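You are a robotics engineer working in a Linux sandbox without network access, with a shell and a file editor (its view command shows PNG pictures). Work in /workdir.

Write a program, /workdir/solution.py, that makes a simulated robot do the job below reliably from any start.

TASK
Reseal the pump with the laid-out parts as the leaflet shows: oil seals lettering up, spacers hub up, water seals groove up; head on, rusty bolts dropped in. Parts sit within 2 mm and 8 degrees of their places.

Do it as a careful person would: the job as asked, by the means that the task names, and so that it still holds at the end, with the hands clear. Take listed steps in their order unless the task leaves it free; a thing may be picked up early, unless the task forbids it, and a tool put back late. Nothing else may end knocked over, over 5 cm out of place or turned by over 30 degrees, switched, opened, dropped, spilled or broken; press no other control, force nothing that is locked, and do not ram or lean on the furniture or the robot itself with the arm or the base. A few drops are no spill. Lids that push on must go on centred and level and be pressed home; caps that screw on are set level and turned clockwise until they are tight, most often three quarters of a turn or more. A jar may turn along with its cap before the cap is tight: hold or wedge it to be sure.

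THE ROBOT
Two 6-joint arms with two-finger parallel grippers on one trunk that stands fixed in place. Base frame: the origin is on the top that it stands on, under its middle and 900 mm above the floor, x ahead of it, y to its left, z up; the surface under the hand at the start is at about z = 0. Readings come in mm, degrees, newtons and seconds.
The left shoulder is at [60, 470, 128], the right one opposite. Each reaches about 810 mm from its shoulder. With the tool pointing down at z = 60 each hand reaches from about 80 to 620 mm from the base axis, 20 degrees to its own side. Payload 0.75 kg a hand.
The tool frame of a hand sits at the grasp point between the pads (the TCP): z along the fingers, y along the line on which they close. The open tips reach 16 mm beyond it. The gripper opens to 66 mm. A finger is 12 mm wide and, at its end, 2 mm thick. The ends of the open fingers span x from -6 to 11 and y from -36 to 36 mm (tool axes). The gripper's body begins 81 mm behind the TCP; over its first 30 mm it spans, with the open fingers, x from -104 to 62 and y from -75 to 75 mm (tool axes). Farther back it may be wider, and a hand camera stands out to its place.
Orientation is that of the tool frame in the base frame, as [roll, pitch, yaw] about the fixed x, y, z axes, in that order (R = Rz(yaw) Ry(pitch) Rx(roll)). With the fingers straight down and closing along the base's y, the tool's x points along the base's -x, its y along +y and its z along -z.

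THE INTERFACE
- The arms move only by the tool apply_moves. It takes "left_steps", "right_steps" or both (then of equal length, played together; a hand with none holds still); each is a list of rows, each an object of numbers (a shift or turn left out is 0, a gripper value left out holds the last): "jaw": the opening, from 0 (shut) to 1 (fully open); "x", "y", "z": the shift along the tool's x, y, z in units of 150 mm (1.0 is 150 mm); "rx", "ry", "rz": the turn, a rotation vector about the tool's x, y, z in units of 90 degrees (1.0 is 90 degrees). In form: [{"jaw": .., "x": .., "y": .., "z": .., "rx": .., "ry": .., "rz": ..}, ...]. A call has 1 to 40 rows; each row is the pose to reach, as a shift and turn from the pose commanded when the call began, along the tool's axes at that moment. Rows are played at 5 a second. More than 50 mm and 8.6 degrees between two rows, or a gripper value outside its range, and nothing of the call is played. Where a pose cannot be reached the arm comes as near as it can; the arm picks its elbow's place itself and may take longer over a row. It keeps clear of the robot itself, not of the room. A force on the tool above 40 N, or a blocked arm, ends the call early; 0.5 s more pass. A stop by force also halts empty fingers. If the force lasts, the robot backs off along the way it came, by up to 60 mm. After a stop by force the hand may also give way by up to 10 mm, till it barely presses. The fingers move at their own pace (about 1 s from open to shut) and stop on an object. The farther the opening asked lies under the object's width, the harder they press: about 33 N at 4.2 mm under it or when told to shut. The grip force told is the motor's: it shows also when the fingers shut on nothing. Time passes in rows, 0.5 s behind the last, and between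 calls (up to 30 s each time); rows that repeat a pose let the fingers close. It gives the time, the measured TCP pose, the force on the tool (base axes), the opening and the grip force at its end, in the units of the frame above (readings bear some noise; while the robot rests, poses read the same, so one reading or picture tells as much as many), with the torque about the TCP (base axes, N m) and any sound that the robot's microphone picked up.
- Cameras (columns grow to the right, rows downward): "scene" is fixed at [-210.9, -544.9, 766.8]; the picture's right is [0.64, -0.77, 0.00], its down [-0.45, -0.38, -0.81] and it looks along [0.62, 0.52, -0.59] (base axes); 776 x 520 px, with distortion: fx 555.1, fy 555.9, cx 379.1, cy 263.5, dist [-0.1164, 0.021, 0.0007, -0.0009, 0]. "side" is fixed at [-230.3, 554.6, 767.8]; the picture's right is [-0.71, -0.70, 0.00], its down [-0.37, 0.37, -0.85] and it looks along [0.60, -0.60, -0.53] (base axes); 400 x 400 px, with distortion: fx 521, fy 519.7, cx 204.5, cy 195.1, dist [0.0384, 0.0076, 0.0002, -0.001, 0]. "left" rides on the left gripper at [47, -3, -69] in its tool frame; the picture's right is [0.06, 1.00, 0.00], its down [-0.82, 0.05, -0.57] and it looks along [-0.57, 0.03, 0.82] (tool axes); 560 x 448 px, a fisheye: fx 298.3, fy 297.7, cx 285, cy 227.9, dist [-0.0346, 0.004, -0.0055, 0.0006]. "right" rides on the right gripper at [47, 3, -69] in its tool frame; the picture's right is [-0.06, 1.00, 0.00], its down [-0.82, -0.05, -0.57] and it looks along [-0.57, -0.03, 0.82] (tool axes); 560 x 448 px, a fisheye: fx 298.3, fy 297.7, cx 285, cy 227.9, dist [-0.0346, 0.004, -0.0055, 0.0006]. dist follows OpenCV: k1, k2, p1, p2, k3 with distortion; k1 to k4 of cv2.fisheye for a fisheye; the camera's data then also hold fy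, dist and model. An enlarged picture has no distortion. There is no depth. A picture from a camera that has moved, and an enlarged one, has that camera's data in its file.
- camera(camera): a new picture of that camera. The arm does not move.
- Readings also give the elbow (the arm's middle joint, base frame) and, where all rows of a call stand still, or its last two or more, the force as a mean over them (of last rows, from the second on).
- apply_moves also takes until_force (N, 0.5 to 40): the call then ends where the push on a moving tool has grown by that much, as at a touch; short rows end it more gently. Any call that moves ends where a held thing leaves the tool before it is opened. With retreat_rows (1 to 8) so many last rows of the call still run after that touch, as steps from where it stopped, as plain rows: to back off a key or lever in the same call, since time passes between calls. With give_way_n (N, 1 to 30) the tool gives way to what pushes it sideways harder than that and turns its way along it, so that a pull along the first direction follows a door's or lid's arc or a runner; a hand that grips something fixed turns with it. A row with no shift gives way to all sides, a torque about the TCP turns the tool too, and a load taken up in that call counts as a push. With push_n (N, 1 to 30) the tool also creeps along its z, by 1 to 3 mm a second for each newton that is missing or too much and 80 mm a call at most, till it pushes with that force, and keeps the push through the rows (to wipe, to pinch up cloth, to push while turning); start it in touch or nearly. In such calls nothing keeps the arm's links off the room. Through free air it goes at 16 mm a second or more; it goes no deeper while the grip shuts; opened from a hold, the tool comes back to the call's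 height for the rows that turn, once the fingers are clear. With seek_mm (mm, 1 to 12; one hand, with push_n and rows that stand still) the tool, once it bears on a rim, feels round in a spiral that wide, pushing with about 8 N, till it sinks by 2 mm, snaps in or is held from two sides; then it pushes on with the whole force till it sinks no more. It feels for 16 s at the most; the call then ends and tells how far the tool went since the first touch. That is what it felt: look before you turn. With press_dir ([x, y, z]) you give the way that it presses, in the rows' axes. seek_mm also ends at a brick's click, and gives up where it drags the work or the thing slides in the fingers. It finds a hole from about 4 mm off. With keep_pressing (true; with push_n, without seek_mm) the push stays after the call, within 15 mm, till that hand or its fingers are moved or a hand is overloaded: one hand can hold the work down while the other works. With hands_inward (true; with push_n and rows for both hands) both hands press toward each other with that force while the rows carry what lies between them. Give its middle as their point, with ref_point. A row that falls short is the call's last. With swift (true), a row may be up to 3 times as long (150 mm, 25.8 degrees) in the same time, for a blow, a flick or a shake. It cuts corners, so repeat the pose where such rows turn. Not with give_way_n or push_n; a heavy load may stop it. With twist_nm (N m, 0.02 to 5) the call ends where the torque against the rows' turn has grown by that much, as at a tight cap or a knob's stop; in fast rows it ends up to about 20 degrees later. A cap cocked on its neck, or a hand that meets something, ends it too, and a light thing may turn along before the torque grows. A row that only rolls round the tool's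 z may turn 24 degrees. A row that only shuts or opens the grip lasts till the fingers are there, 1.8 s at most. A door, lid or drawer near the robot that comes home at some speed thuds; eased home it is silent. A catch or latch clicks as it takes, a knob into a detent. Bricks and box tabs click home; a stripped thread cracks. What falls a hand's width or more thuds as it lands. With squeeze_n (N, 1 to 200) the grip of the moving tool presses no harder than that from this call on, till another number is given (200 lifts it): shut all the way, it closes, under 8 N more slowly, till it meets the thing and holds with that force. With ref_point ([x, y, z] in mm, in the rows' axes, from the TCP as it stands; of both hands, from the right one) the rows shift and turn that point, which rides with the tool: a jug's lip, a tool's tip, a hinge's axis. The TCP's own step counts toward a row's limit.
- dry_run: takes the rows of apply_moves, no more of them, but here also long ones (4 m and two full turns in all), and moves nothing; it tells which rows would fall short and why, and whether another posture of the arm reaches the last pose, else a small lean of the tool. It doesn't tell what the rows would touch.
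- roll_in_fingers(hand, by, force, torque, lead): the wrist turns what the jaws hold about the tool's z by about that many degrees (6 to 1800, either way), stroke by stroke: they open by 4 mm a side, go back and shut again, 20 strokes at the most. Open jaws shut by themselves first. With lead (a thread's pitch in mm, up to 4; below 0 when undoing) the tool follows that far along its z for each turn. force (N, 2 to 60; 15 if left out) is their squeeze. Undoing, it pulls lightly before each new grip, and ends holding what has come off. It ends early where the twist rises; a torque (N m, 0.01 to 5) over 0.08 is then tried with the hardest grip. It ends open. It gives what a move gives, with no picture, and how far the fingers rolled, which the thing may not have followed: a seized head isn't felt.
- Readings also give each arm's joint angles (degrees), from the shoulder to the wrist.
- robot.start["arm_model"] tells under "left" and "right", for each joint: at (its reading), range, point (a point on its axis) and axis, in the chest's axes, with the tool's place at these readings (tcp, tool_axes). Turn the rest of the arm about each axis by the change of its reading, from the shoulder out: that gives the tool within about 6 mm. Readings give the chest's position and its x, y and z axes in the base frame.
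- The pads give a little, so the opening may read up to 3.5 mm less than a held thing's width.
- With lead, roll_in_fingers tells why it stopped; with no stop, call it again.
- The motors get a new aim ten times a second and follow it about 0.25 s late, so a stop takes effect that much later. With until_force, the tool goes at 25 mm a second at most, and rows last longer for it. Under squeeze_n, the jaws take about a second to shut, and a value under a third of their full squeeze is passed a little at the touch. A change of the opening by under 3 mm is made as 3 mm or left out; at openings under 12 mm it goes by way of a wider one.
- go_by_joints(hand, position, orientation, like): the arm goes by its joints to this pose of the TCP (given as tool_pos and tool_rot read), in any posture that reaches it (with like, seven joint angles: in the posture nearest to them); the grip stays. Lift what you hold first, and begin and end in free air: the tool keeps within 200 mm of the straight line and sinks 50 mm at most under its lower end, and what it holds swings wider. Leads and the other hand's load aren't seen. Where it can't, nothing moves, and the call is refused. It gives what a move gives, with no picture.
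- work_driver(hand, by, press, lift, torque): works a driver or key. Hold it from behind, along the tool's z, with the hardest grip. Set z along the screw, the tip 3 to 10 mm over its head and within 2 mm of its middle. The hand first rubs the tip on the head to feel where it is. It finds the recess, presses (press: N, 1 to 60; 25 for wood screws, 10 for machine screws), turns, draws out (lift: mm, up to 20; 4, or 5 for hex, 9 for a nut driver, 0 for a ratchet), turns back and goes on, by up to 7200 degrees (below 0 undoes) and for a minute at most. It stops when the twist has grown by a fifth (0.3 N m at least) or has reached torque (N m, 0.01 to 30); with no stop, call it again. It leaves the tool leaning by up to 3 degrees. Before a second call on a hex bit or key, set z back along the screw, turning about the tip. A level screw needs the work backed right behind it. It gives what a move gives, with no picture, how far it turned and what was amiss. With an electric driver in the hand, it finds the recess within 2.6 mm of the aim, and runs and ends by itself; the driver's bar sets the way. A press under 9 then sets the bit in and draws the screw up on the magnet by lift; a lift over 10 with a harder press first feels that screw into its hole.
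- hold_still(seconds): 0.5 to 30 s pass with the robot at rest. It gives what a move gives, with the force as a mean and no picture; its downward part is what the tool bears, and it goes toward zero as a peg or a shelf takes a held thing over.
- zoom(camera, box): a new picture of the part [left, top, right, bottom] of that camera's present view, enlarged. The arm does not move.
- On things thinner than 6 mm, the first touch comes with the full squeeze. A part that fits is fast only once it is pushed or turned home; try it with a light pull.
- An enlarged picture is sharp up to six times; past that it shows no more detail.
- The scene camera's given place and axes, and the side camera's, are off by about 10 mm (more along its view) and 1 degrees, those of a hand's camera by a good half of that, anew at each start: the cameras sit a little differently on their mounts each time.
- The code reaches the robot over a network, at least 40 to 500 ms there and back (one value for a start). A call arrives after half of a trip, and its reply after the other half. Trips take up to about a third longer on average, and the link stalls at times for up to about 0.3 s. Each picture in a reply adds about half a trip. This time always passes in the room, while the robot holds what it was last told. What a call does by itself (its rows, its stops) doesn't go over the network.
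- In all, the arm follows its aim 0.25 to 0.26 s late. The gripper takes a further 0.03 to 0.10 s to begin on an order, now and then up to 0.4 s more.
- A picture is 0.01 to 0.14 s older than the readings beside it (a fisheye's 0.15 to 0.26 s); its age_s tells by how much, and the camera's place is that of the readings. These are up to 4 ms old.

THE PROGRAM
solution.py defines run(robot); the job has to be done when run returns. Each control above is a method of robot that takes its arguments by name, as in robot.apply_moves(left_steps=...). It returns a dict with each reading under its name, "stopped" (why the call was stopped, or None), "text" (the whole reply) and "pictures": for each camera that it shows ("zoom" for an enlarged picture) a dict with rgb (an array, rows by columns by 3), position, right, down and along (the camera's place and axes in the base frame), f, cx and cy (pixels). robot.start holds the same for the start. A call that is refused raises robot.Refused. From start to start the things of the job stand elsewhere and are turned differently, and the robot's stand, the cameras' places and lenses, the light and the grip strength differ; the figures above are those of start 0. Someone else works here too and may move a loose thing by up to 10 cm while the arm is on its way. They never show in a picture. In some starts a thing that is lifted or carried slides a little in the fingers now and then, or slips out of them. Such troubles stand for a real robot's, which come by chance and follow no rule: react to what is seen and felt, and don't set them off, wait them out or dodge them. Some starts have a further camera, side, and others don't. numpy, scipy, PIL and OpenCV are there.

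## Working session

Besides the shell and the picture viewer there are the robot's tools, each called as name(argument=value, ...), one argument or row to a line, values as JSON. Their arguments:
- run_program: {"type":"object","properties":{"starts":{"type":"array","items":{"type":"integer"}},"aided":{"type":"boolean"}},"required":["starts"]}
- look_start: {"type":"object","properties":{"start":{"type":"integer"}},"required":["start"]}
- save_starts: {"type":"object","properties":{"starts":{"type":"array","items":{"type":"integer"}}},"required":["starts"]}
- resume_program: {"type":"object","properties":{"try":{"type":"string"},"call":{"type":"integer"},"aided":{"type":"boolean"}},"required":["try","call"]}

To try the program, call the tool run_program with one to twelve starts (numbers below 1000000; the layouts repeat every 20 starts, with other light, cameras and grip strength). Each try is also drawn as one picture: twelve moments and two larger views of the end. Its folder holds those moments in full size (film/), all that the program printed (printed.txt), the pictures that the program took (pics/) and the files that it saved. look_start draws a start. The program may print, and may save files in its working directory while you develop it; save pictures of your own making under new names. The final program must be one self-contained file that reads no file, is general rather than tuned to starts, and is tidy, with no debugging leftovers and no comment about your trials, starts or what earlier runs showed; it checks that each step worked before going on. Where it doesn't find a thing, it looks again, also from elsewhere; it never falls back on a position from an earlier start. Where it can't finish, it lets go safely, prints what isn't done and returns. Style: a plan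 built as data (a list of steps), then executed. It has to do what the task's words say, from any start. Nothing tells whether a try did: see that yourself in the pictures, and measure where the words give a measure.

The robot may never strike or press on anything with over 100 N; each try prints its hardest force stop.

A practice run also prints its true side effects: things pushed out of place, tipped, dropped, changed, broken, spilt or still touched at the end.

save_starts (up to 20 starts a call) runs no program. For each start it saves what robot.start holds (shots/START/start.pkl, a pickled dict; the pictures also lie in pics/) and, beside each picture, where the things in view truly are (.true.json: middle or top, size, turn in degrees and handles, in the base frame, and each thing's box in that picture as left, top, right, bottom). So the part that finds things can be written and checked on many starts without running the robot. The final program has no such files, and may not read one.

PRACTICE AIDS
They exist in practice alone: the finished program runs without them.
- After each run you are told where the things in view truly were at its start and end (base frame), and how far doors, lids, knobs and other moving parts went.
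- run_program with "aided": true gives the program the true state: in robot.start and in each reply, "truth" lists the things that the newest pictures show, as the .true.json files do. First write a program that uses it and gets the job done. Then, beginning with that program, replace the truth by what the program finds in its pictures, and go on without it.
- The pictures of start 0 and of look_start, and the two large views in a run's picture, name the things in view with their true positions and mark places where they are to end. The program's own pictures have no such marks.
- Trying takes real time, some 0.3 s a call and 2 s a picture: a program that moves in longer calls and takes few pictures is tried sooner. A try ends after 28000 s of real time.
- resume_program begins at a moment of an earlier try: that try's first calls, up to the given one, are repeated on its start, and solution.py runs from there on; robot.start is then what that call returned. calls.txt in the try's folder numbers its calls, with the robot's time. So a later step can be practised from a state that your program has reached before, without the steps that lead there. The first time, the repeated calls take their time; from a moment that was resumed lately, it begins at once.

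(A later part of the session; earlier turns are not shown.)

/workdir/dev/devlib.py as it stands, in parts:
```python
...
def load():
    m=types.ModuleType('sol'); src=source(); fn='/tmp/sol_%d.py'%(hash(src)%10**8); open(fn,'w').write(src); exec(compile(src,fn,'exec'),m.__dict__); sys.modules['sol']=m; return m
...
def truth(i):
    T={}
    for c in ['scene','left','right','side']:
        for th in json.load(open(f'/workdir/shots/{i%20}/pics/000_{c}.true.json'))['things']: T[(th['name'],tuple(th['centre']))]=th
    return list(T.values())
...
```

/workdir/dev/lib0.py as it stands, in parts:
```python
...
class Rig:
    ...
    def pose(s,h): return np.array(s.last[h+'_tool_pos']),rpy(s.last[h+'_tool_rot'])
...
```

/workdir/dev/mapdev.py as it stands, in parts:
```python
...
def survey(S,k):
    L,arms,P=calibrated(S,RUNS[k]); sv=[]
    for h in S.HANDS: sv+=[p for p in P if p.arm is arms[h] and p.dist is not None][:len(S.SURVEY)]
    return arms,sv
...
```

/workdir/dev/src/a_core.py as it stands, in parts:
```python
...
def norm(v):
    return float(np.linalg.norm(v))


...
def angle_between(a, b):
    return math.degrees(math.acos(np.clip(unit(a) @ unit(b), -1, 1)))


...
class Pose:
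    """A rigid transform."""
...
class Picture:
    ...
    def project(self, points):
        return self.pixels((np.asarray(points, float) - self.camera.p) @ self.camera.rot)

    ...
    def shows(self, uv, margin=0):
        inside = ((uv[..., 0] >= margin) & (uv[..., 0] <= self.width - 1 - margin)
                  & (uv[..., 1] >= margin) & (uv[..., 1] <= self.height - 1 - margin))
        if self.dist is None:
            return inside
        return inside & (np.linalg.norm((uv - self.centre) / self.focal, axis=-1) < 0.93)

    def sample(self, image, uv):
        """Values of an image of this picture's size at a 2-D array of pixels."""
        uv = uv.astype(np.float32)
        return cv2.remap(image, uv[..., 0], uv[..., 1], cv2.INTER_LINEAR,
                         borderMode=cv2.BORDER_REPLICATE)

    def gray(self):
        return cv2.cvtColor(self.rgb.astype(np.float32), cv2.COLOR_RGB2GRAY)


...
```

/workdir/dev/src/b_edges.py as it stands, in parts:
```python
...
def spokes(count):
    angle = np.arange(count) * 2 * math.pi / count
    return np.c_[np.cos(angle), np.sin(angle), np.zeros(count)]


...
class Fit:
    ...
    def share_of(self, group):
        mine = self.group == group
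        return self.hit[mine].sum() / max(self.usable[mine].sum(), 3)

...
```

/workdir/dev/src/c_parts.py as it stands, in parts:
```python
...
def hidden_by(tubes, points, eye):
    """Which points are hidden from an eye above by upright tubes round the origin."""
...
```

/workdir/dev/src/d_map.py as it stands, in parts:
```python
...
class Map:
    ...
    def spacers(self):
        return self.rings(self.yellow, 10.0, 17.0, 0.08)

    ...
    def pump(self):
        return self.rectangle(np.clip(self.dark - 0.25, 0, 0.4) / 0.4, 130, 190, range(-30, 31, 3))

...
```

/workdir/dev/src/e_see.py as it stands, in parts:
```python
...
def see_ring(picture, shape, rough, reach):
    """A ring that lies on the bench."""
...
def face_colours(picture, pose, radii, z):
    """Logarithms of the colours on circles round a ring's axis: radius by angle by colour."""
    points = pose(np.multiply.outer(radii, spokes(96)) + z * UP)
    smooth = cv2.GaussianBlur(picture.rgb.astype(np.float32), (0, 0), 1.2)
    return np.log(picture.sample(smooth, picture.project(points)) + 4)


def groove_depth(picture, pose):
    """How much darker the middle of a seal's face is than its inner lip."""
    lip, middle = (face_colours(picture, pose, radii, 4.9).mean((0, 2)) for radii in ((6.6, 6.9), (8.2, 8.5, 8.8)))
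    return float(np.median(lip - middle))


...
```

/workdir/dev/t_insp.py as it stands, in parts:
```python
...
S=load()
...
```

View /tmp/m1.png

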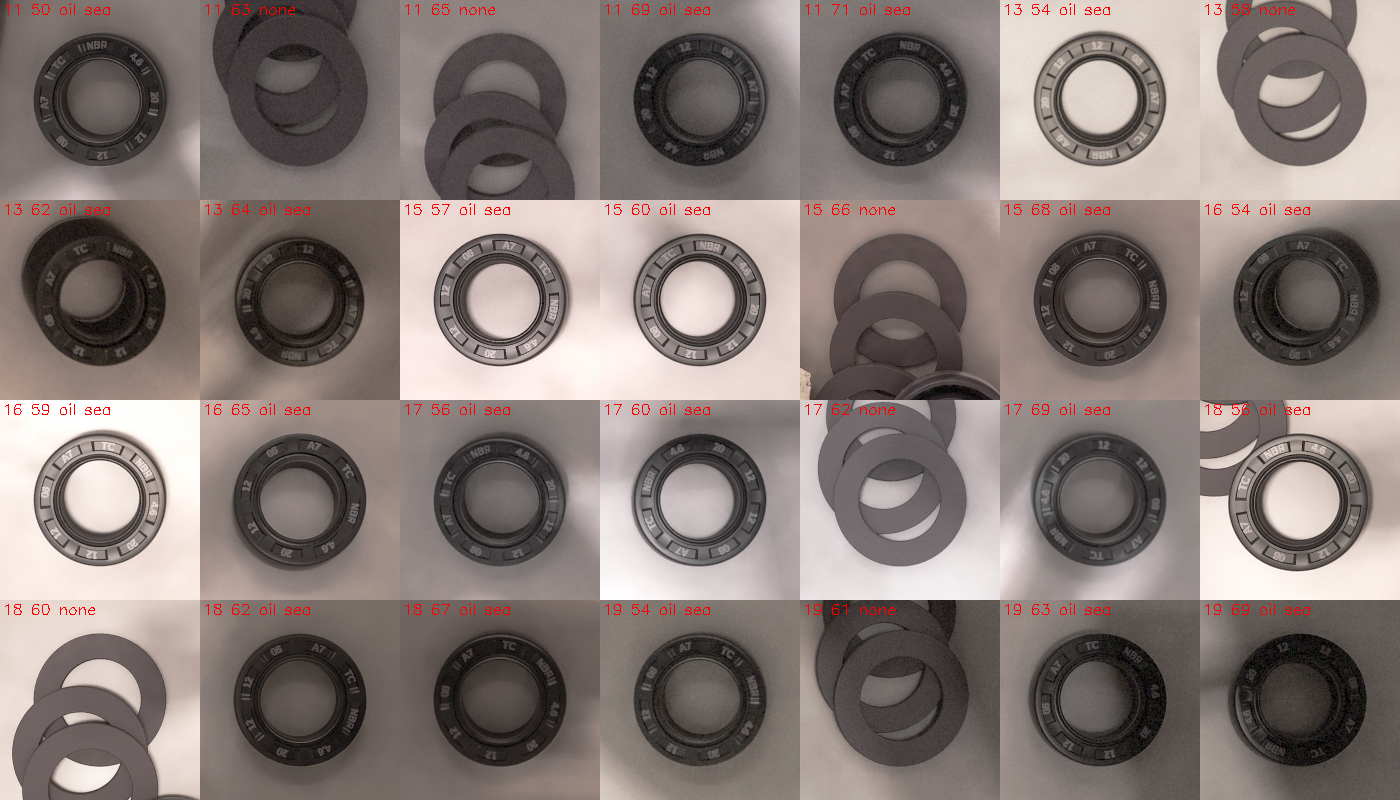

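View /tmp/m.png

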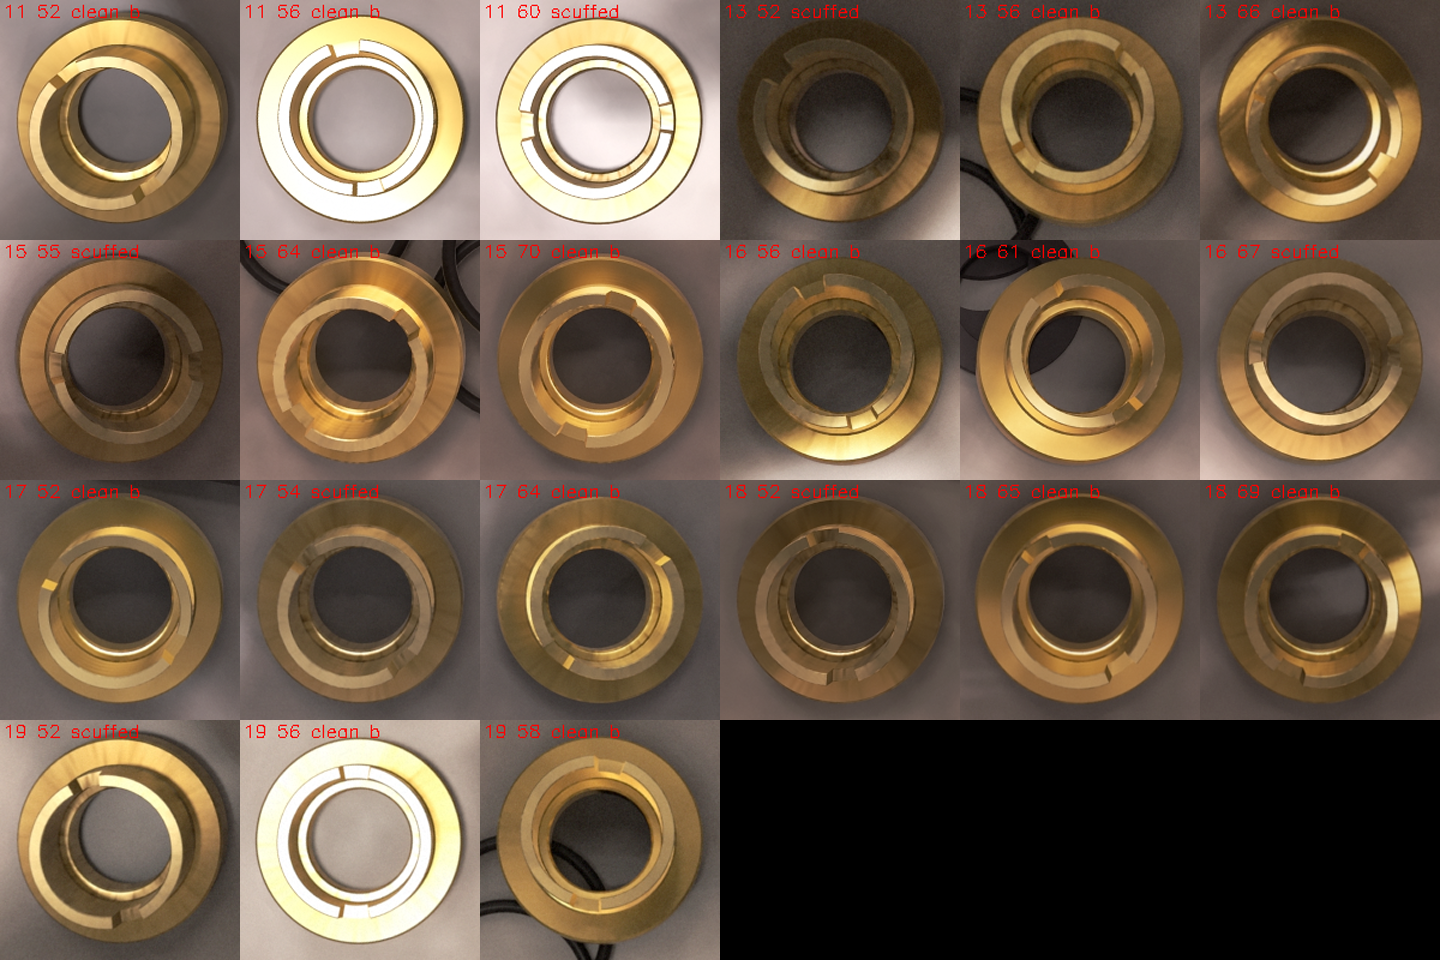

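```bash
cd /workdir && cat dev/mapdev.py dev/t_map.py; cat > /tmp/t1.py <<'E'
import sys; sys.path.insert(0,'/workdir/dev')
exec(open('/workdir/dev/t_insp.py').read().split("if __name__")[0])
from scipy import ndimage
for k,n,kind,name,rough,p in rows:
    if kind=='water seal':
        f=S.see_ring(p,kind,S.Pose(rough,np.eye(3)),6); print('W',k,n,round(S.groove_depth(p,f.pose),2),round(f.share_of(3),2)); continue
    f=S.see_ring(p,kind,S.Pose(rough,np.eye(3)),6)
    if kind=='oil seal':
        pts=f.pose(np.multiply.outer(np.linspace(7.7,8.9,5),S.spokes(216))+4.5*S.UP)
        g=np.log(p.sample(cv2.GaussianBlur(p.gray(),(0,0),1.0),p.project(pts))+3).mean(0)
        hp=g-ndimage.median_filter(g,31,mode='wrap')
        sp=np.abs(np.fft.rfft(np.clip(hp,-.5,.5)))/108
        fw=S.see_ring(p,'water seal',S.Pose(rough,np.eye(3)),6)
        print('O',k,n,name[:4],'mad %.3f'%np.median(np.abs(hp)),'p75 %.3f'%np.percentile(np.abs(hp),75),sp[[8,9,10,18,27]],'groove',round(S.groove_depth(p,fw.pose),2),round(fw.share_of(3),2))
print()
for k,n,kind,name,rough,p in rows:
    if kind!='spacer': continue
    f=S.see_ring(p,kind,S.Pose(rough,np.eye(3)),6)
    pts=f.pose(np.multiply.outer(np.linspace(10.0,12.3,8),S.spokes(288))+2.9*S.UP)
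    vis=~S.hidden_by(S.TUBES['spacer'],f.pose.inv()(pts.reshape(-1,3)),f.pose.inv()(p.camera.p)).reshape(pts.shape[:2])
    c=p.sample(p.rgb.astype(np.float32),p.project(pts)); ok=vis&(c.max(2)<250)
    l=np.log(c+2); t=S.face_colours(p,f.pose,(16,18,20),0); t=np.median((t-t[...,1:2]).reshape(-1,3),0)
    gb=np.median((l[...,1]-l[...,2])[ok])+t[2]; rg=np.median((l[...,0]-l[...,1])[ok])-t[0]
    g=l.mean(2); hp=g-ndimage.gaussian_filter1d(g,4,axis=1,mode='wrap'); 
    a=(hp[:4]*ok[:4]).mean(0); b=(hp[4:]*ok[4:]).mean(0); use=ok.all(0)
    print('S',k,n,name[:5],'gb %.3f rg %.3f'%(gb,rg),'streak %.4f'%np.sqrt(max(0,np.mean(np.clip((a*b)[use],-.003,.003)))),'ok %.2f'%ok.mean(),'slant %.0f'%S.angle_between(p.camera.p-f.pose.p,S.UP))
E
python /tmp/t1.py
```

```text
import sys; sys.path.insert(0,'/workdir/dev')
from devlib import *
import cv2
RUNS={0:'006_start0',1:'006_start1',8:'006_start8',14:'006_start14'}
for k in (2,3,4,5,6,7,9,10): RUNS[k]='020_start%d'%k
def survey(S,k):
    L,arms,P=calibrated(S,RUNS[k]); sv=[]
    for h in S.HANDS: sv+=[p for p in P if p.arm is arms[h] and p.dist is not None][:len(S.SURVEY)]
    return arms,sv
def mapimg(m,g=110):
    return np.clip(170+g*m.colour,0,255).astype(np.uint8)[::-1,::-1]
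if __name__=='__main__':
    S=load()
    for k in map(int,sys.argv[1:]):
        t=time.time(); arms,sv=survey(S,k); print(k,time.time()-t,[a.offset for a in arms.values()])
import sys; sys.path.insert(0,'/workdir/dev')
from mapdev import *
S=load()
for k in (map(int,sys.argv[1:]) if sys.argv[1:] else sorted(RUNS)):
    arms,sv=survey(S,k); t=time.time(); m=S.Map(sv); T=truth(k)
    def tag(p,key):
        c=[(S.norm(np.array(t['centre'][:2])-p[:2]),t) for t in T if key in t['name']]
        if not c: return '?'
        d,t=min(c,key=lambda x:x[0]); return '%.0f'%d if d<8 else 'X(%d,%d)'%tuple(p[:2])
    print('==',k,'head',m.head(),[(t['centre'],t['yaw']) for t in T if 'head' in t['name']],'pump',m.pump())
    print(' seals',' '.join('%.2f:%s'%(s,tag(p,'seal')) for p,s in m.seals()[:10]))
    print(' spac ',' '.join('%.2f:%s'%(s,tag(p,'spacer')) for p,s in m.spacers()[:6]))
    print(' bolts',' '.join('%.2f:%s'%(s,tag(p,'bolt')) for p,s,w in m.bolts()[:8]),'%.1fs'%(time.time()-t))
O 11 50 oil  mad 0.234 p75 0.426 [0.19 0.05 0.02 0.02 0.01] groove -0.17 0.48
W 11 54 1.3 0.98
W 11 58 0.76 1.0
O 11 63 none mad 0.016 p75 0.034 [0.01 0.01 0.01 0.01 0.  ] groove -0.03 0.17
O 11 65 none mad 0.028 p75 0.063 [0.06 0.04 0.03 0.03 0.01] groove -0.04 0.12
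W 11 67 1.09 1.0
O 11 69 oil  mad 0.213 p75 0.481 [0.26 0.12 0.05 0.01 0.02] groove -0.24 0.45
O 11 71 oil  mad 0.235 p75 0.514 [0.26 0.08 0.02 0.01 0.02] groove -0.39 0.47
W 13 50 0.98 0.98
O 13 54 oil  mad 0.094 p75 0.313 [0.23 0.   0.   0.01 0.  ] groove -1.38 0.5
O 13 58 none mad 0.007 p75 0.013 [0. 0. 0. 0. 0.] groove -0.0 0.13
O 13 62 oil  mad 0.172 p75 0.464 [0.28 0.05 0.02 0.05 0.02] groove -0.31 0.5
O 13 64 oil  mad 0.186 p75 0.324 [0.2  0.08 0.05 0.03 0.04] groove -0.54 0.41
W 13 68 0.92 0.95
W 13 70 0.87 0.98
W 15 50 1.19 0.96
W 15 53 0.8 1.0
O 15 57 oil  mad 0.101 p75 0.320 [0.23 0.01 0.01 0.02 0.  ] groove -1.08 0.51
O 15 60 oil  mad 0.093 p75 0.311 [0.22 0.01 0.01 0.01 0.  ] groove -1.1 0.42
W 15 62 1.2 0.99
O 15 66 none mad 0.022 p75 0.051 [0.04 0.06 0.04 0.03 0.01] groove -0.03 0.01
O 15 68 oil  mad 0.216 p75 0.455 [0.2  0.12 0.03 0.04 0.  ] groove -0.4 0.59
W 16 50 1.01 0.99
W 16 52 1.24 1.0
O 16 54 oil  mad 0.096 p75 0.270 [0.2  0.01 0.01 0.03 0.01] groove -0.4 0.51
O 16 59 oil  mad 0.078 p75 0.285 [0.22 0.   0.   0.01 0.01] groove -1.31 0.5
W 16 63 1.18 0.96
O 16 65 oil  mad 0.083 p75 0.390 [0.25 0.04 0.01 0.03 0.01] groove -0.34 0.54
W 17 50 1.36 1.0
O 17 56 oil  mad 0.118 p75 0.266 [0.16 0.08 0.03 0.01 0.02] groove -0.31 0.47
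W 17 58 0.84 1.0
O 17 60 oil  mad 0.123 p75 0.343 [0.26 0.04 0.03 0.02 0.01] groove -0.64 0.37
O 17 62 none mad 0.003 p75 0.007 [0. 0. 0. 0. 0.] groove -0.03 0.0
W 17 67 1.19 1.0
O 17 69 oil  mad 0.187 p75 0.344 [0.2  0.08 0.04 0.04 0.03] groove -0.17 0.47
W 18 50 0.94 1.0
W 18 54 1.18 1.0
O 18 56 oil  mad 0.092 p75 0.244 [0.19 0.04 0.02 0.02 0.01] groove -1.12 0.49
W 18 58 1.11 1.0
O 18 60 none mad 0.017 p75 0.040 [0.01 0.03 0.04 0.01 0.01] groove -0.02 0.02
O 18 62 oil  mad 0.235 p75 0.482 [0.23 0.15 0.05 0.05 0.02] groove -0.15 0.4
O 18 67 oil  mad 0.195 p75 0.436 [0.24 0.07 0.   0.04 0.  ] groove -0.06 0.46
W 19 50 1.37 0.99
O 19 54 oil  mad 0.212 p75 0.463 [0.23 0.13 0.01 0.05 0.01] groove -0.25 0.55
O 19 61 none mad 0.012 p75 0.025 [0.01 0.   0.01 0.   0.  ] groove -0.11 0.11
O 19 63 oil  mad 0.199 p75 0.436 [0.29 0.07 0.03 0.05 0.02] groove -0.29 0.54
W 19 65 0.69 0.96
W 19 67 0.69 0.97
O 19 69 oil  mad 0.178 p75 0.321 [0.26 0.03 0.02 0.02 0.02] groove -0.09 0.49

S 11 52 clean gb 0.567 rg 0.187 streak 0.0149 ok 0.66 slant 24
S 11 56 clean gb 0.654 rg 0.090 streak 0.0119 ok 0.13 slant 6
S 11 60 scuff gb 0.261 rg 0.021 streak 0.0000 ok 0.04 slant 5
S 13 52 scuff gb 0.602 rg 0.196 streak 0.0216 ok 0.89 slant 14
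S 13 56 clean gb 0.590 rg 0.210 streak 0.0188 ok 0.84 slant 14
S 13 66 clean gb 0.660 rg 0.171 streak 0.0215 ok 0.89 slant 13
S 15 55 scuff gb 0.531 rg 0.179 streak 0.0183 ok 0.87 slant 15
S 15 64 clean gb 0.583 rg 0.204 streak 0.0214 ok 0.79 slant 15
S 15 70 clean gb 0.569 rg 0.172 streak 0.0084 ok 0.87 slant 15
S 16 56 clean gb 0.626 rg 0.146 streak 0.0261 ok 0.81 slant 13
S 16 61 clean gb 0.589 rg 0.119 streak 0.0090 ok 0.87 slant 18
S 16 67 scuff gb 0.512 rg 0.132 streak 0.0233 ok 0.86 slant 17
S 17 52 clean gb 0.563 rg 0.194 streak 0.0091 ok 0.86 slant 16
S 17 54 scuff gb 0.485 rg 0.161 streak 0.0231 ok 0.86 slant 17
S 17 64 clean gb 0.593 rg 0.148 streak 0.0189 ok 0.93 slant 10
S 18 52 scuff gb 0.551 rg 0.171 streak 0.0238 ok 0.87 slant 15
S 18 65 clean gb 0.601 rg 0.215 streak 0.0105 ok 0.87 slant 15
S 18 69 clean gb 0.652 rg 0.167 streak 0.0280 ok 0.87 slant 15
S 19 52 scuff gb 0.532 rg 0.160 streak 0.0187 ok 0.70 slant 23
S 19 56 clean gb 0.097 rg -0.073 streak 0.0000 ok 0.03 slant 7
S 19 58 clean gb 0.564 rg 0.194 streak 0.0069 ok 0.93 slant 7
numpy/_core/fromnumeric.py:3860: RuntimeWarning: Mean of empty slice.
  return _methods._mean(a, axis=axis, dtype=dtype,
numpy/_core/_methods.py:144: RuntimeWarning: invalid value encountered in divide
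  ret = ret.dtype.type(ret / rcount)
```

```bash
cd /workdir && sed -i 's/^def survey(S,k):/for k in (11,12,13,15,16,17,18,19): RUNS[k]="021_start%d"%k\ndef survey(S,k):/' dev/mapdev.py && cat > /tmp/t2.py <<'E'
import sys; sys.path.insert(0,'/workdir/dev')
from mapdev import *
S=load(); D={}
for k in range(20):
    arms,sv=survey(S,k); m=S.Map(sv); T=truth(k)
    pm=m.pump(); tp=[t for t in T if 'middle pump pl' in t['name'] or 'right pump pl' in t['name']][0]; ty=tp['centre'][1]+(30 if 'right' in tp['name'] else 0)
    print(k,'pump',pm[0][:2]-(390,ty),pm[1:],end=' ')
    D[k]=[]
    for p,s in m.spacers()[:3]:
        t=min([t for t in T if 'spacer' in t['name']],key=lambda t:np.hypot(*(np.array(t['centre'][:2])-p[:2])))
        views=[]
        for pic in sv:
            c=p+3*S.UP; sight=pic.camera.p-c
            pts=c+np.multiply.outer(np.arange(0,24,0.7),S.spokes(48)); uv=pic.project(pts)
            if pic.shows(uv).all() and (pic.sample(pic.arm.open_view,uv)>0).all():
                views.append((pic.arm.hand,S.norm(sight),S.angle_between(sight,S.UP),pic.sample(pic.rgb.astype(np.float32),uv)))
        D[k].append((t['name'][:5],s,views)); print(t['name'][:5],'%.2f'%s,len(views),end=' | ')
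    print(flush=True)
pickle.dump(D,open('/tmp/spacers.pkl','wb'))
E
python /tmp/t2.py
```

```text
0 pump [-1.5 -3.5] (0, 0.6304535865783691) clean 0.44 9 | clean 0.44 8 | scuff 0.35 9 | 
1 pump [ 4.5 -5.5] (0, 0.6155037879943848) clean 0.46 9 | clean 0.40 9 | scuff 0.27 10 | 
2 pump [0.5 0.5] (0, 0.6017014384269714) clean 0.42 9 | clean 0.39 8 | scuff 0.31 11 | 
3 pump [-5.5  0.5] (0, 0.6272141337394714) clean 0.42 10 | scuff 0.33 9 | clean 0.26 8 | Traceback (most recent call last):
  File "/tmp/t2.py", line 6, in <module>
    pm=m.pump(); tp=[t for t in T if 'middle pump pl' in t['name'] or 'right pump pl' in t['name']][0]; ty=tp['centre'][1]+(30 if 'right' in tp['name'] else 0)
                    ~~~~~~~~~~~~~~~~~~~~~~~~~~~~~~~~~~~~~~~~~~~~~~~~~~~~~~~~~~~~~~~~~~~~~~~~~~~~~~~^^^
IndexError: list index out of range
```

```bash
cd /workdir && sed -i "s/tp=\[t for t in T if 'middle pump pl'.*/tp=[t for t in T if 'pump pl' in t['name']]; ty=tp[0]['centre'][1]+(30 if 'right' in tp[0]['name'] else -30 if 'left' in tp[0]['name'] else 0) if tp else 0/" /tmp/t2.py && python /tmp/t2.py
```

```text
0 pump [-1.5 -3.5] (0, 0.6304535865783691) clean 0.44 9 | clean 0.44 8 | scuff 0.35 9 | 
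1 pump [ 4.5 -5.5] (0, 0.6155037879943848) clean 0.46 9 | clean 0.40 9 | scuff 0.27 10 | 
2 pump [0.5 0.5] (0, 0.6017014384269714) clean 0.42 9 | clean 0.39 8 | scuff 0.31 11 | 
3 pump [-5.5  0.5] (0, 0.6272141337394714) clean 0.42 10 | scuff 0.33 9 | clean 0.26 8 | 
4 pump [ -3.5 256.5] (0, 0.6031937599182129) clean 0.33 7 | scuff 0.24 9 | clean 0.22 8 | 
5 pump [ 4.5 -1.5] (0, 0.621030330657959) clean 0.51 9 | clean 0.45 9 | scuff 0.31 9 | 
6 pump [ 2.5 -7.5] (0, 0.5788502097129822) clean 0.46 9 | clean 0.43 5 | scuff 0.33 8 | 
7 pump [-7.5  0.5] (0, 0.6480550765991211) clean 0.43 8 | clean 0.43 7 | scuff 0.34 10 | 
8 pump [  4.5 298.5] (0, 0.600989043712616) clean 0.37 7 | clean 0.33 8 | scuff 0.32 7 | 
9 pump [ 4.5 -3.5] (0, 0.5832409262657166) clean 0.45 6 | clean 0.43 11 | scuff 0.29 11 | 
10 pump [-3.5 -1.5] (0, 0.6829469203948975) clean 0.46 8 | clean 0.44 9 | scuff 0.33 8 | 
11 pump [0.5 2.5] (0, 0.6097462177276611) clean 0.44 10 | clean 0.40 10 | scuff 0.35 8 | 
12 pump [  0.5 -17.5] (0, 0.5426377058029175) clean 0.42 12 | clean 0.30 10 | scuff 0.27 13 | 
13 pump [ 2.5 -5.5] (0, 0.6463712453842163) clean 0.40 9 | clean 0.36 9 | scuff 0.29 6 | 
14 pump [-1.5 -3.5] (0, 0.5958628058433533) clean 0.42 7 | clean 0.40 8 | scuff 0.31 8 | 
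15 pump [0.5 0.5] (0, 0.6265183687210083) clean 0.49 7 | clean 0.48 9 | scuff 0.36 9 | 
16 pump [-5.5  2.5] (0, 0.6096357107162476) clean 0.44 10 | clean 0.42 11 | scuff 0.38 7 | 
17 pump [-1.5 -1.5] (0, 0.6887091398239136) clean 0.44 13 | clean 0.39 7 | scuff 0.31 7 | 
18 pump [-5.5  2.5] (0, 0.6300903558731079) clean 0.42 10 | clean 0.38 9 | scuff 0.32 11 | 
19 pump [ 6.5 -1.5] (0, 0.6109628677368164) clean 0.44 12 | clean 0.42 10 | scuff 0.31 8 | 
```

```bash
cd /workdir && cat > /tmp/t3.py <<'E'
import pickle, numpy as np
np.set_printoptions(precision=3,suppress=True,linewidth=200)
D=pickle.load(open('/tmp/spacers.pkl','rb'))
def feats(views,lo=18,hi=60,far=999):
    out=[]
    for hand,d,sl,c in views:
        if not lo<sl<hi or d>far: continue
        l=np.log(c+4); r=np.arange(0,24,0.7)
        t=l[(r>17)&(r<23)].reshape(-1,3); tb=np.median(t[:,1]-t[:,2]); tl=np.median(t.mean(1))
        m=(r>7)&(r<13.5); f=l[m].reshape(-1,3); ok=c[m].reshape(-1,3).max(1)<250
        y=f[:,1]-f[:,2]-tb; ok&=y>0.2
        if ok.mean()<0.4: continue
        out.append([np.percentile(y[ok],50),np.percentile(y[ok],75),np.percentile(y[ok],90),np.median(f[ok].mean(1))-tl,np.percentile(f[ok].mean(1),25)-tl,np.median(f[ok,0]-f[ok,1])-np.median(t[:,0]-t[:,1])])
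    return np.array(out)
M=[]
for k in D:
    F={i:np.median(feats(v),0) for i,(n,s,v) in enumerate(D[k])}
    sc=[i for i,(n,s,v) in enumerate(D[k]) if n=='scuff'][0]
    cl=[i for i in F if i!=sc]
    d=np.array([F[i]-F[sc] for i in cl]); M+=list(d)
    print(k,d.min(0),d.max(0),[len(feats(v)) for n,s,v in D[k]])
M=np.array(M); print(M.mean(0),M.std(0),M.mean(0)/M.std(0))
w=np.linalg.solve(np.cov(M.T),M.mean(0)); print(w,(M@w).mean()/(M@w).std())
E
python /tmp/t3.py
```

```text
0 [0.104 0.136 0.146 0.366 0.326 0.006] [0.113 0.172 0.216 0.38  0.369 0.029] [8, 7, 4]
1 [ 0.078  0.067  0.015 -0.062 -0.074 -0.053] [0.139 0.188 0.177 0.35  0.471 0.031] [9, 9, 6]
2 [0.078 0.079 0.034 0.117 0.085 0.027] [0.103 0.124 0.118 0.298 0.247 0.03 ] [4, 7, 9]
3 [ 0.086  0.109  0.13  -0.056 -0.154  0.018] [ 0.12   0.15   0.174 -0.049 -0.062  0.046] [10, 8, 4]
4 [ 0.07   0.052  0.031 -0.114 -0.062 -0.034] [0.163 0.154 0.182 0.114 0.073 0.058] [5, 8, 6]
5 [ 0.147  0.141  0.104 -0.032  0.226 -0.008] [0.157 0.176 0.168 0.185 0.247 0.027] [8, 6, 7]
6 [ 0.089  0.132  0.134  0.065  0.348 -0.025] [ 0.12   0.137  0.196  0.102  0.349 -0.009] [7, 4, 7]
7 [ 0.114  0.145  0.168 -0.353 -0.255  0.039] [ 0.147  0.187  0.217 -0.062  0.059  0.091] [8, 6, 10]
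8 [ 0.063  0.136  0.166 -0.449 -0.372  0.009] [ 0.148  0.2    0.199 -0.235 -0.155  0.063] [5, 7, 6]
9 [ 0.085  0.102  0.086 -0.111 -0.032  0.   ] [0.116 0.175 0.135 0.426 0.398 0.03 ] [5, 9, 8]
10 [ 0.059  0.072  0.081  0.112  0.141 -0.03 ] [ 0.063  0.078  0.119  0.236  0.311 -0.016] [6, 8, 8]
11 [ 0.046  0.05   0.066  0.094  0.18  -0.011] [ 0.107  0.117  0.123  0.122  0.228 -0.001] [10, 9, 8]
12 [ 0.055  0.09   0.084 -0.177 -0.147  0.026] [ 0.095  0.121  0.106 -0.159 -0.129  0.029] [8, 8, 12]
13 [0.101 0.111 0.111 0.253 0.259 0.001] [0.14  0.192 0.21  0.314 0.322 0.012] [7, 7, 5]
14 [ 0.041  0.029 -0.008 -0.148  0.104  0.009] [ 0.081  0.079  0.039 -0.103  0.107  0.015] [5, 8, 8]
15 [ 0.107  0.166  0.196  0.217  0.231 -0.02 ] [ 0.118  0.202  0.277  0.482  0.438 -0.02 ] [6, 8, 8]
16 [ 0.067  0.114  0.204  0.278  0.149 -0.087] [0.122 0.183 0.285 0.648 0.47  0.039] [6, 9, 4]
17 [ 0.074  0.089  0.11   0.077  0.041 -0.02 ] [ 0.099  0.136  0.15   0.181  0.197 -0.02 ] [10, 5, 6]
18 [ 0.099  0.13   0.124 -0.115 -0.158  0.022] [0.12  0.137 0.147 0.325 0.349 0.032] [8, 5, 8]
19 [0.134 0.177 0.211 0.16  0.042 0.01 ] [0.161 0.19  0.215 0.342 0.289 0.013] [12, 9, 6]
[0.103 0.131 0.141 0.1   0.136 0.009] [0.032 0.045 0.067 0.234 0.21  0.032] [3.196 2.899 2.107 0.43  0.649 0.275]
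[ 83.924  67.537 -22.828  -9.328   7.69  -71.25 ] 3.7546888234125446
```

```bash
cd /workdir && cat dev/exp1.py dev/exp2.py dev/exp4.py; cat >> /tmp/t3.py <<'E'
for lo,hi in ((10,60),(18,60),(18,45),(25,70),(12,40),(0,90)):
  for agg in (np.median,np.mean):
    M=[]
    for k in D:
        F={i:agg(feats(v,lo,hi),0) for i,(n,s,v) in enumerate(D[k])}
        sc=[i for i,(n,s,v) in enumerate(D[k]) if n=='scuff'][0]
        M+=[F[i]-F[sc] for i in F if i!=sc]
    M=np.array(M); print(lo,hi,agg.__name__,(M.mean(0)/M.std(0))[:3],M.min(0)[:3])
E
python /tmp/t3.py | tail -12
```

```text
import sys; sys.path.insert(0,'/workdir/dev')
from devlib import *
S=load()
from sol import vec,UP,Pose,attitude,pose_at,unit,norm
PAD=vec(2.8,0,16)
def see_ring(r,a,shape,guess,reach=6):
    p=a.zoom([guess+2*UP],15+reach)
    d,sc=S.best_shift(p,S.ring_outline(shape,Pose(guess,np.eye(3)),p),guess,reach,3,yellow=shape=='spacer')
    f=S.Fit([p],lambda x,p:S.ring_outline(shape,S.tilted(x),p),np.r_[guess+d,0,0],[2,2,.1,2,2],yellow=float(shape=='spacer'))
    r.say('ring',f.x,round(sc,2),round(f.share,2),f.deviation); return f.x[:3]
def in_hand(r,a,shape,h,rough=False):
    p=a.zoom([a.true_pose()(h.p)],17)
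    T=p.tool
    m=lambda x,p:S.ring_outline(shape,T@Pose(x[:3],h.rot@S.turn((x[3],x[4],0))),p)
    f=S.Fit([p],m,np.r_[h.p,0,0],[1.5,1,1,3,3],reaches=(20,14,8,5,3),yellow=float(shape=='spacer'))
    r.say('in hand',f.x,round(f.share,2),f.deviation,'jaw',a.jaw); return Pose(f.x[:3],h.rot@S.turn((f.x[3],f.x[4],0))),p
def pick(r,a,shape,guess,squeeze,yaw=-90,lean=0):
    rot=attitude(yaw,lean); d=unit(PAD-a.mount.p)
    a.travel(pose_at(guess,PAD+d*22,rot),125,jaw=36)
    c=see_ring(r,a,shape,guess)
    w=2*S.TUBES[shape][0][0]; z=4.2 if shape=='spacer' else 0
    a.follow([(a.above(pose_at(c+z*UP,PAD,rot),10),20,True)],jaw=w+9); r.say('above',a.lacking(PAD,c+z*UP)[1])
    a.align(PAD,c+z*UP,1.0); r.say('aligned',a.lacking(PAD,c+z*UP)[1])
    a.lower(PAD,z or -1.5); r.say('down',a.true_pose()(PAD)-c,a.reading[a.hand+'_ft_force'])
    a.grip(0,squeeze_n=squeeze); r.say('gripped',a.true_pose()(PAD)-c,a.jaw,a.reading[a.hand+'_gripper_force'])
    h=a.true_pose().inv()@Pose(c,np.eye(3)); h.p[1]=0; r.say('expect',h.p)
    a.move(a.true_pose().shifted(25*UP))
    return in_hand(r,a,shape,h)[0]
def try_on(r,a,shape,h,top,off):
    rot=S.swing((attitude(-90,0)@h.rot)[:,2],UP)@attitude(-90,0)
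    a.travel(pose_at(top+22*UP,h.p,rot),120)
    p=a.zoom([top],14)
    g=S.Fit([p],lambda x,p:S.plunger_outline(x,p),top,[1,1,0.3],reaches=(20,12,6,4,3),least=0.03); r.say('plunger',g.x,g.share); top=g.x
    a.follow([(a.above(pose_at(top+off,h.p,rot),4),8,True)])
    n=r.n; ok=a.align(h.p,top+off,0.25); r.say('align',ok,r.n-n,a.lacking(h.p,top+off)[1],'bias',a.bias)
    a.zoom([top],17)
    a.lower(h.p,top[2]-3,1.5); r.say('OFF',off,'now',a.true_pose()(h.p)-top,a.reading[a.hand+'_ft_force'])
    a.zoom([top],17)
    a.lower(h.p,top[2]+22,8)
    h2=in_hand(r,a,shape,h)[0]
    return h2,top
def run(robot):
    r=Proxy(robot); arms=[S.Arm(r,h) for h in S.HANDS]; L,R=arms
    loadcal(S,arms,'/workdir/runs/006_start0/cal.pkl'); savecal(arms,'cal.pkl')
    L.take_command(); S.park(R)
    pump=vec(390,207.8,81.2); top=pump+S.PLUNGERS[0]
    for shape,guess,sq in (('oil seal',(355,96,0),10),('spacer',(289,26,0),15),('water seal',(491,49,0),2)):
        r.say('=====',shape); guess=vec(*guess)
        h=pick(r,L,shape,guess,sq,lean=-10*(shape=='water seal'))
        if shape=='water seal': guess=vec(400,60,0)
        for off in ((0,0,0),(0.6,0,0),(-0.6,0,0),(0,0.6,0),(0,-0.6,0),(1.1,0,0),(-1.1,0,0),(0,1.1,0),(0,-1.1,0)):
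            h2,_=try_on(r,L,shape,h,top,vec(*off))
            moved=S.angle_between(h2.rot[:,2],h.rot[:,2])>3 or norm(h2.p-h.p)>0.8
            r.say('RESULT',shape,off,'moved' if moved else 'ok'); h=h2
            last=off==(0,-1.1,0)
            if moved or last:
                rot=attitude(-90,0); L.travel(pose_at(guess+5*UP,h.p,rot),125); L.lower(h.p,0); L.grip(36,squeeze_n=200); L.move(L.true_pose().shifted(20*UP))
                if not last: h=pick(r,L,shape,guess,sq)
import sys; sys.path.insert(0,'/workdir/dev')
from exp1 import *
def pick(r,a,shape,guess,squeeze,yaw=-90,lean=0):
    rot=attitude(yaw,lean); d=unit(PAD-a.mount.p)
    a.travel(pose_at(guess,PAD+d*22,rot),125,jaw=36)
    c=see_ring(r,a,shape,guess)
    w=2*S.TUBES[shape][0][0]; z=4.2 if shape=='spacer' else 0
    a.follow([(a.above(pose_at(c+z*UP,PAD,rot),10),20,True)],jaw=w+9)
    a.align(PAD,c+z*UP,1.0)
    a.lower(PAD,z or -1.5); r.say('down',a.true_pose()(PAD)-c)
    if shape=='water seal':
        want=squeeze; ask=want
        for i in range(5):
            a.grip(ask,squeeze_n=200); r.say('jaw',ask,a.jaw,a.reading['left_gripper_force'])
            if abs(a.jaw-want)<0.25: break
            a.grip(want+4)
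    else: a.grip(0,squeeze_n=squeeze)
    r.say('gripped',a.true_pose()(PAD)-c,a.jaw,a.reading[a.hand+'_gripper_force'])
    h=a.true_pose().inv()@Pose(c,np.eye(3)); h.p[1]=0; r.say('expect',h.p)
    a.move(a.true_pose().shifted(25*UP))
    return in_hand(r,a,shape,h)[0]
def hook(r,a,shape,h,top,off,T=22):
    level=S.swing((attitude(-90,0)@h.rot)[:,2],UP)@attitude(-90,0); low=vec(0,-1,0)
    at=lambda c,z,t: pose_at(top+off+c*low+z*UP,h.p,S.turn(np.cross(UP,low)*t)@level)
    a.travel(at(2,9,T),112)
    p=a.zoom([top],17)
    a.align(h.p,at(2,2.2,T)(h.p),0.7,4); r.say('aligned',a.lacking(h.p,at(2,2.2,T)(h.p))[1])
    a.move(at(2,2.2,T),at(-1.2,-.3,T),at(-1.2,-1.8,T/2),at(-.8,-4,2),at(0,-7,0),pace=1.5)
    e=a.true_pose()(h.p)-top
    a.zoom([top],17)
    a.move(at(0,20,0),pace=6)
    h2=in_hand(r,a,shape,h)[0]
    r.say('RESULT',shape,off,'end',e,'tilt',round(S.angle_between(h2.rot[:,2],h.rot[:,2]),1),'slid',h2.p-h.p)
    return h2
def run(robot):
    r=Proxy(robot); arms=[S.Arm(r,h) for h in S.HANDS]; L,R=arms
    loadcal(S,arms,'/workdir/runs/006_start0/cal.pkl'); savecal(arms,'cal.pkl')
    L.take_command(); S.park(R)
    pump=vec(390.25,207.4,81.2); top=pump+S.PLUNGERS[0]
    for shape,guess,sq in (('oil seal',(355,96,0),12),('spacer',(289,25,0),15),('water seal',(491,50,0),20.0)):
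        r.say('=====',shape); guess=vec(*guess)
        h=pick(r,L,shape,guess,sq,lean=-5*(shape=='water seal'))
        if shape=='water seal': guess=vec(400,60,0)
        offs=((0,0,0),(1,0,0),(-1,0,0),(0,1,0),(0,-1,0),(0,0,1),(0,0,-1),(0,0,0))
        for i,off in enumerate(offs):
            h2=hook(r,L,shape,h,top,vec(*off))
            moved=S.angle_between(h2.rot[:,2],-S.vec(0,0,1))>12 or norm(h2.p-h.p)>1.5; h=h2
            last=i==len(offs)-1
            if moved or last:
                rot=attitude(-90,0); L.travel(pose_at(guess+5*UP,h.p,rot),125); L.lower(h.p,0); L.grip(36,squeeze_n=200); L.move(L.true_pose().shifted(20*UP))
                if not last: h=pick(r,L,shape,guess,sq)
import sys; sys.path.insert(0,'/workdir/dev')
from exp3 import *
def grasp_for(L,H):
    best=None
    for flip in (0,180):
        for lean in range(-42,1,3):
            for dy in (-15,-8,0,8,15):
                for roll in (-10,-5,0,5,10):
                    rot=H.rot@S.rot_z(flip)@S.turn((roll,0,0))@attitude(dy,lean); g=pose_at(H(vec(0,0,38)),PAD,rot); q=L.joints(g)
                    if L.margin(q)<3: continue
                    cost=max(0,75-q[2])+0.3*abs(lean)+0.5*abs(dy)+0.9*abs(roll)
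                    if best is None or cost<best[0]: best=(cost,g,q,(flip,lean,dy,roll))
    return best[1:]
def run(robot):
    r=Proxy(robot); arms=[S.Arm(r,h) for h in S.HANDS]; L,R=arms; st=which(robot)
    loadcal(S,arms,f'/workdir/runs/006_start{st}/cal.pkl'); savecal(arms,'cal.pkl')
    L.take_command(); R.take_command(); S.park(R); T=truth(st); d=unit(PAD-L.mount.p)
    t=[t for t in T if 'head' in t['name']][0]; c=vec(*t['centre']); c[2]=0; x0=vec(c[0],c[1],t['yaw']-90)
    def grab(x0):
        H=Pose((x0[0],x0[1],0),S.rot_z(x0[2]+90)); c=H.p; out=S.heading(c-L.kin.shoulder)
        for lean in (0,-10,-20,-30):
            v=pose_at(c+24*UP,PAD+d*80,attitude(out,lean))
            if L.margin(L.joints(v))>10 and L.joints(v)[2]>50: break
        L.travel(v,130,jaw=66); p=L.zoom([c+24*UP],85); x0=x0.copy()
        sh,sc=S.best_shift(p,head_outline(x0),c+24*UP,20,2); x0[:2]+=sh[:2]
        f=S.Fit([p],lambda x,p:head_outline(x),x0,[3,3,3]); r.say('head',f.x,f.share,sc)
        H=Pose((f.x[0],f.x[1],0),S.rot_z(f.x[2]+90)); goal,q,how=grasp_for(L,H); r.say('grasp',how,q)
        L.travel(Pose(goal.p-30*goal.rot[:,2],goal.rot),90,jaw=42); L.move(goal,pace=6); L.grip(0,squeeze_n=200)
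        r.say('held',L.jaw,H.inv()(L.true_pose()(PAD))); L.look(); return f.x,L.true_pose().inv()@H
    for variant in ('run1','run2','joints','fast'):
        x0,h=grab(x0); q0=L.q.copy(); W=11.
        def cmd(q,lead):
            J=L.kin.jacobian(q,S.TIP)[2]*57.3/1000
            return L.kin.forward(q+L.droop(q)[0]+vec(*lead[:6])+lead[6]*W*J/vec(1,3.6,4,1.0,1.5,1))
        def level(q):
            q=q.copy(); a=L.kin.forward(q0).rot
            for _ in range(3):
                J=L.kin.jacobian(q,S.TIP)[3:,3:]; q[3:]+=np.linalg.solve(J,S.turn_of(a@L.kin.forward(q).rot.T))
            return q
        rate={'run1':1.0,'run2':2.0,'fast':3.0,'joints':2}[variant]; rows=[]; q=q0.copy()
        if variant.startswith('run'):
            J=L.kin.jacobian(q,S.TIP)[2]
            for k in range(int(2/rate)):
                q[1]-=rate; q[2]+=rate*J[1]/J[2]; q=level(q); rows.append(cmd(q,(0,-0.9,0.3,0,0,0,0)))
        n=int(14/rate)
        for k in range(n):
            q[1]-=rate; q=level(q); rows.append(cmd(q,(0,-1.4,-0.3,0,0,0,1)))
        if variant=='joints':
            from scipy.spatial.transform import Rotation
            pose=rows[-1]; L.note(r.go_by_joints(hand='left',position=pose.p.tolist(),orientation=Rotation.from_matrix(pose.rot).as_euler('xyz',degrees=True).tolist(),like=L.reading['left_joint angles'])); L.command=pose
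            if L.reading['stopped']: L.take_command()
        else: L.play(rows,[None]*len(rows))
        r.say('RESULT',variant,'dq',L.q-q0,'err',L.q-q,'F',L.reading['left_ft_force'],'head',(L.true_pose()@h).p); L.look()
        z=(L.true_pose()@h).p[2]; rows=[]; q1=L.q.copy(); n=int(abs(q1[1]-q0[1])/1.5)+2
        for k in range(1,n+1): rows.append(cmd(level(q1+(q0-q1)*k/n),(0,1.2,0,0,0,0,1)))
        rows+=[cmd(q0,(0,0.5,0,0,0,0,.5)),cmd(q0,(0,0.5,0,0,0,0,0))]; L.play(rows,[None]*len(rows)); L.grip(45); e=(L.true_pose()@h); r.say('back',e.p); x0[:2]=e.p[:2]
        g=L.true_pose(); L.move(Pose(g.p-40*g.rot[:,2],g.rot),pace=12)
10 60 median [3.033 2.782 2.032] [ 0.013  0.029 -0.008]
10 60 mean [3.233 2.742 2.11 ] [ 0.02  -0.005 -0.005]
18 60 median [3.196 2.899 2.107] [ 0.041  0.029 -0.008]
18 60 mean [3.419 2.811 2.148] [0.028 0.004 0.007]
18 45 median [2.017 2.192 2.035] [-0.078 -0.092 -0.109]
18 45 mean [2.166 2.037 1.761] [-0.046 -0.074 -0.092]
25 70 median [3.615 3.164 2.049] [ 0.039  0.023 -0.017]
25 70 mean [3.841 3.089 2.196] [ 0.036  0.015 -0.001]
12 40 median [nan nan nan] [nan nan nan]
12 40 mean [nan nan nan] [nan nan nan]
0 90 median [2.881 2.587 1.975] [ 0.028  0.029 -0.008]
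0 90 mean [3.155 2.678 2.007] [0.02  0.003 0.003]
numpy/_core/fromnumeric.py:3860: RuntimeWarning: Mean of empty slice.
  return _methods._mean(a, axis=axis, dtype=dtype,
numpy/_core/_methods.py:144: RuntimeWarning: invalid value encountered in scalar divide
  ret = ret.dtype.type(ret / rcount)
```

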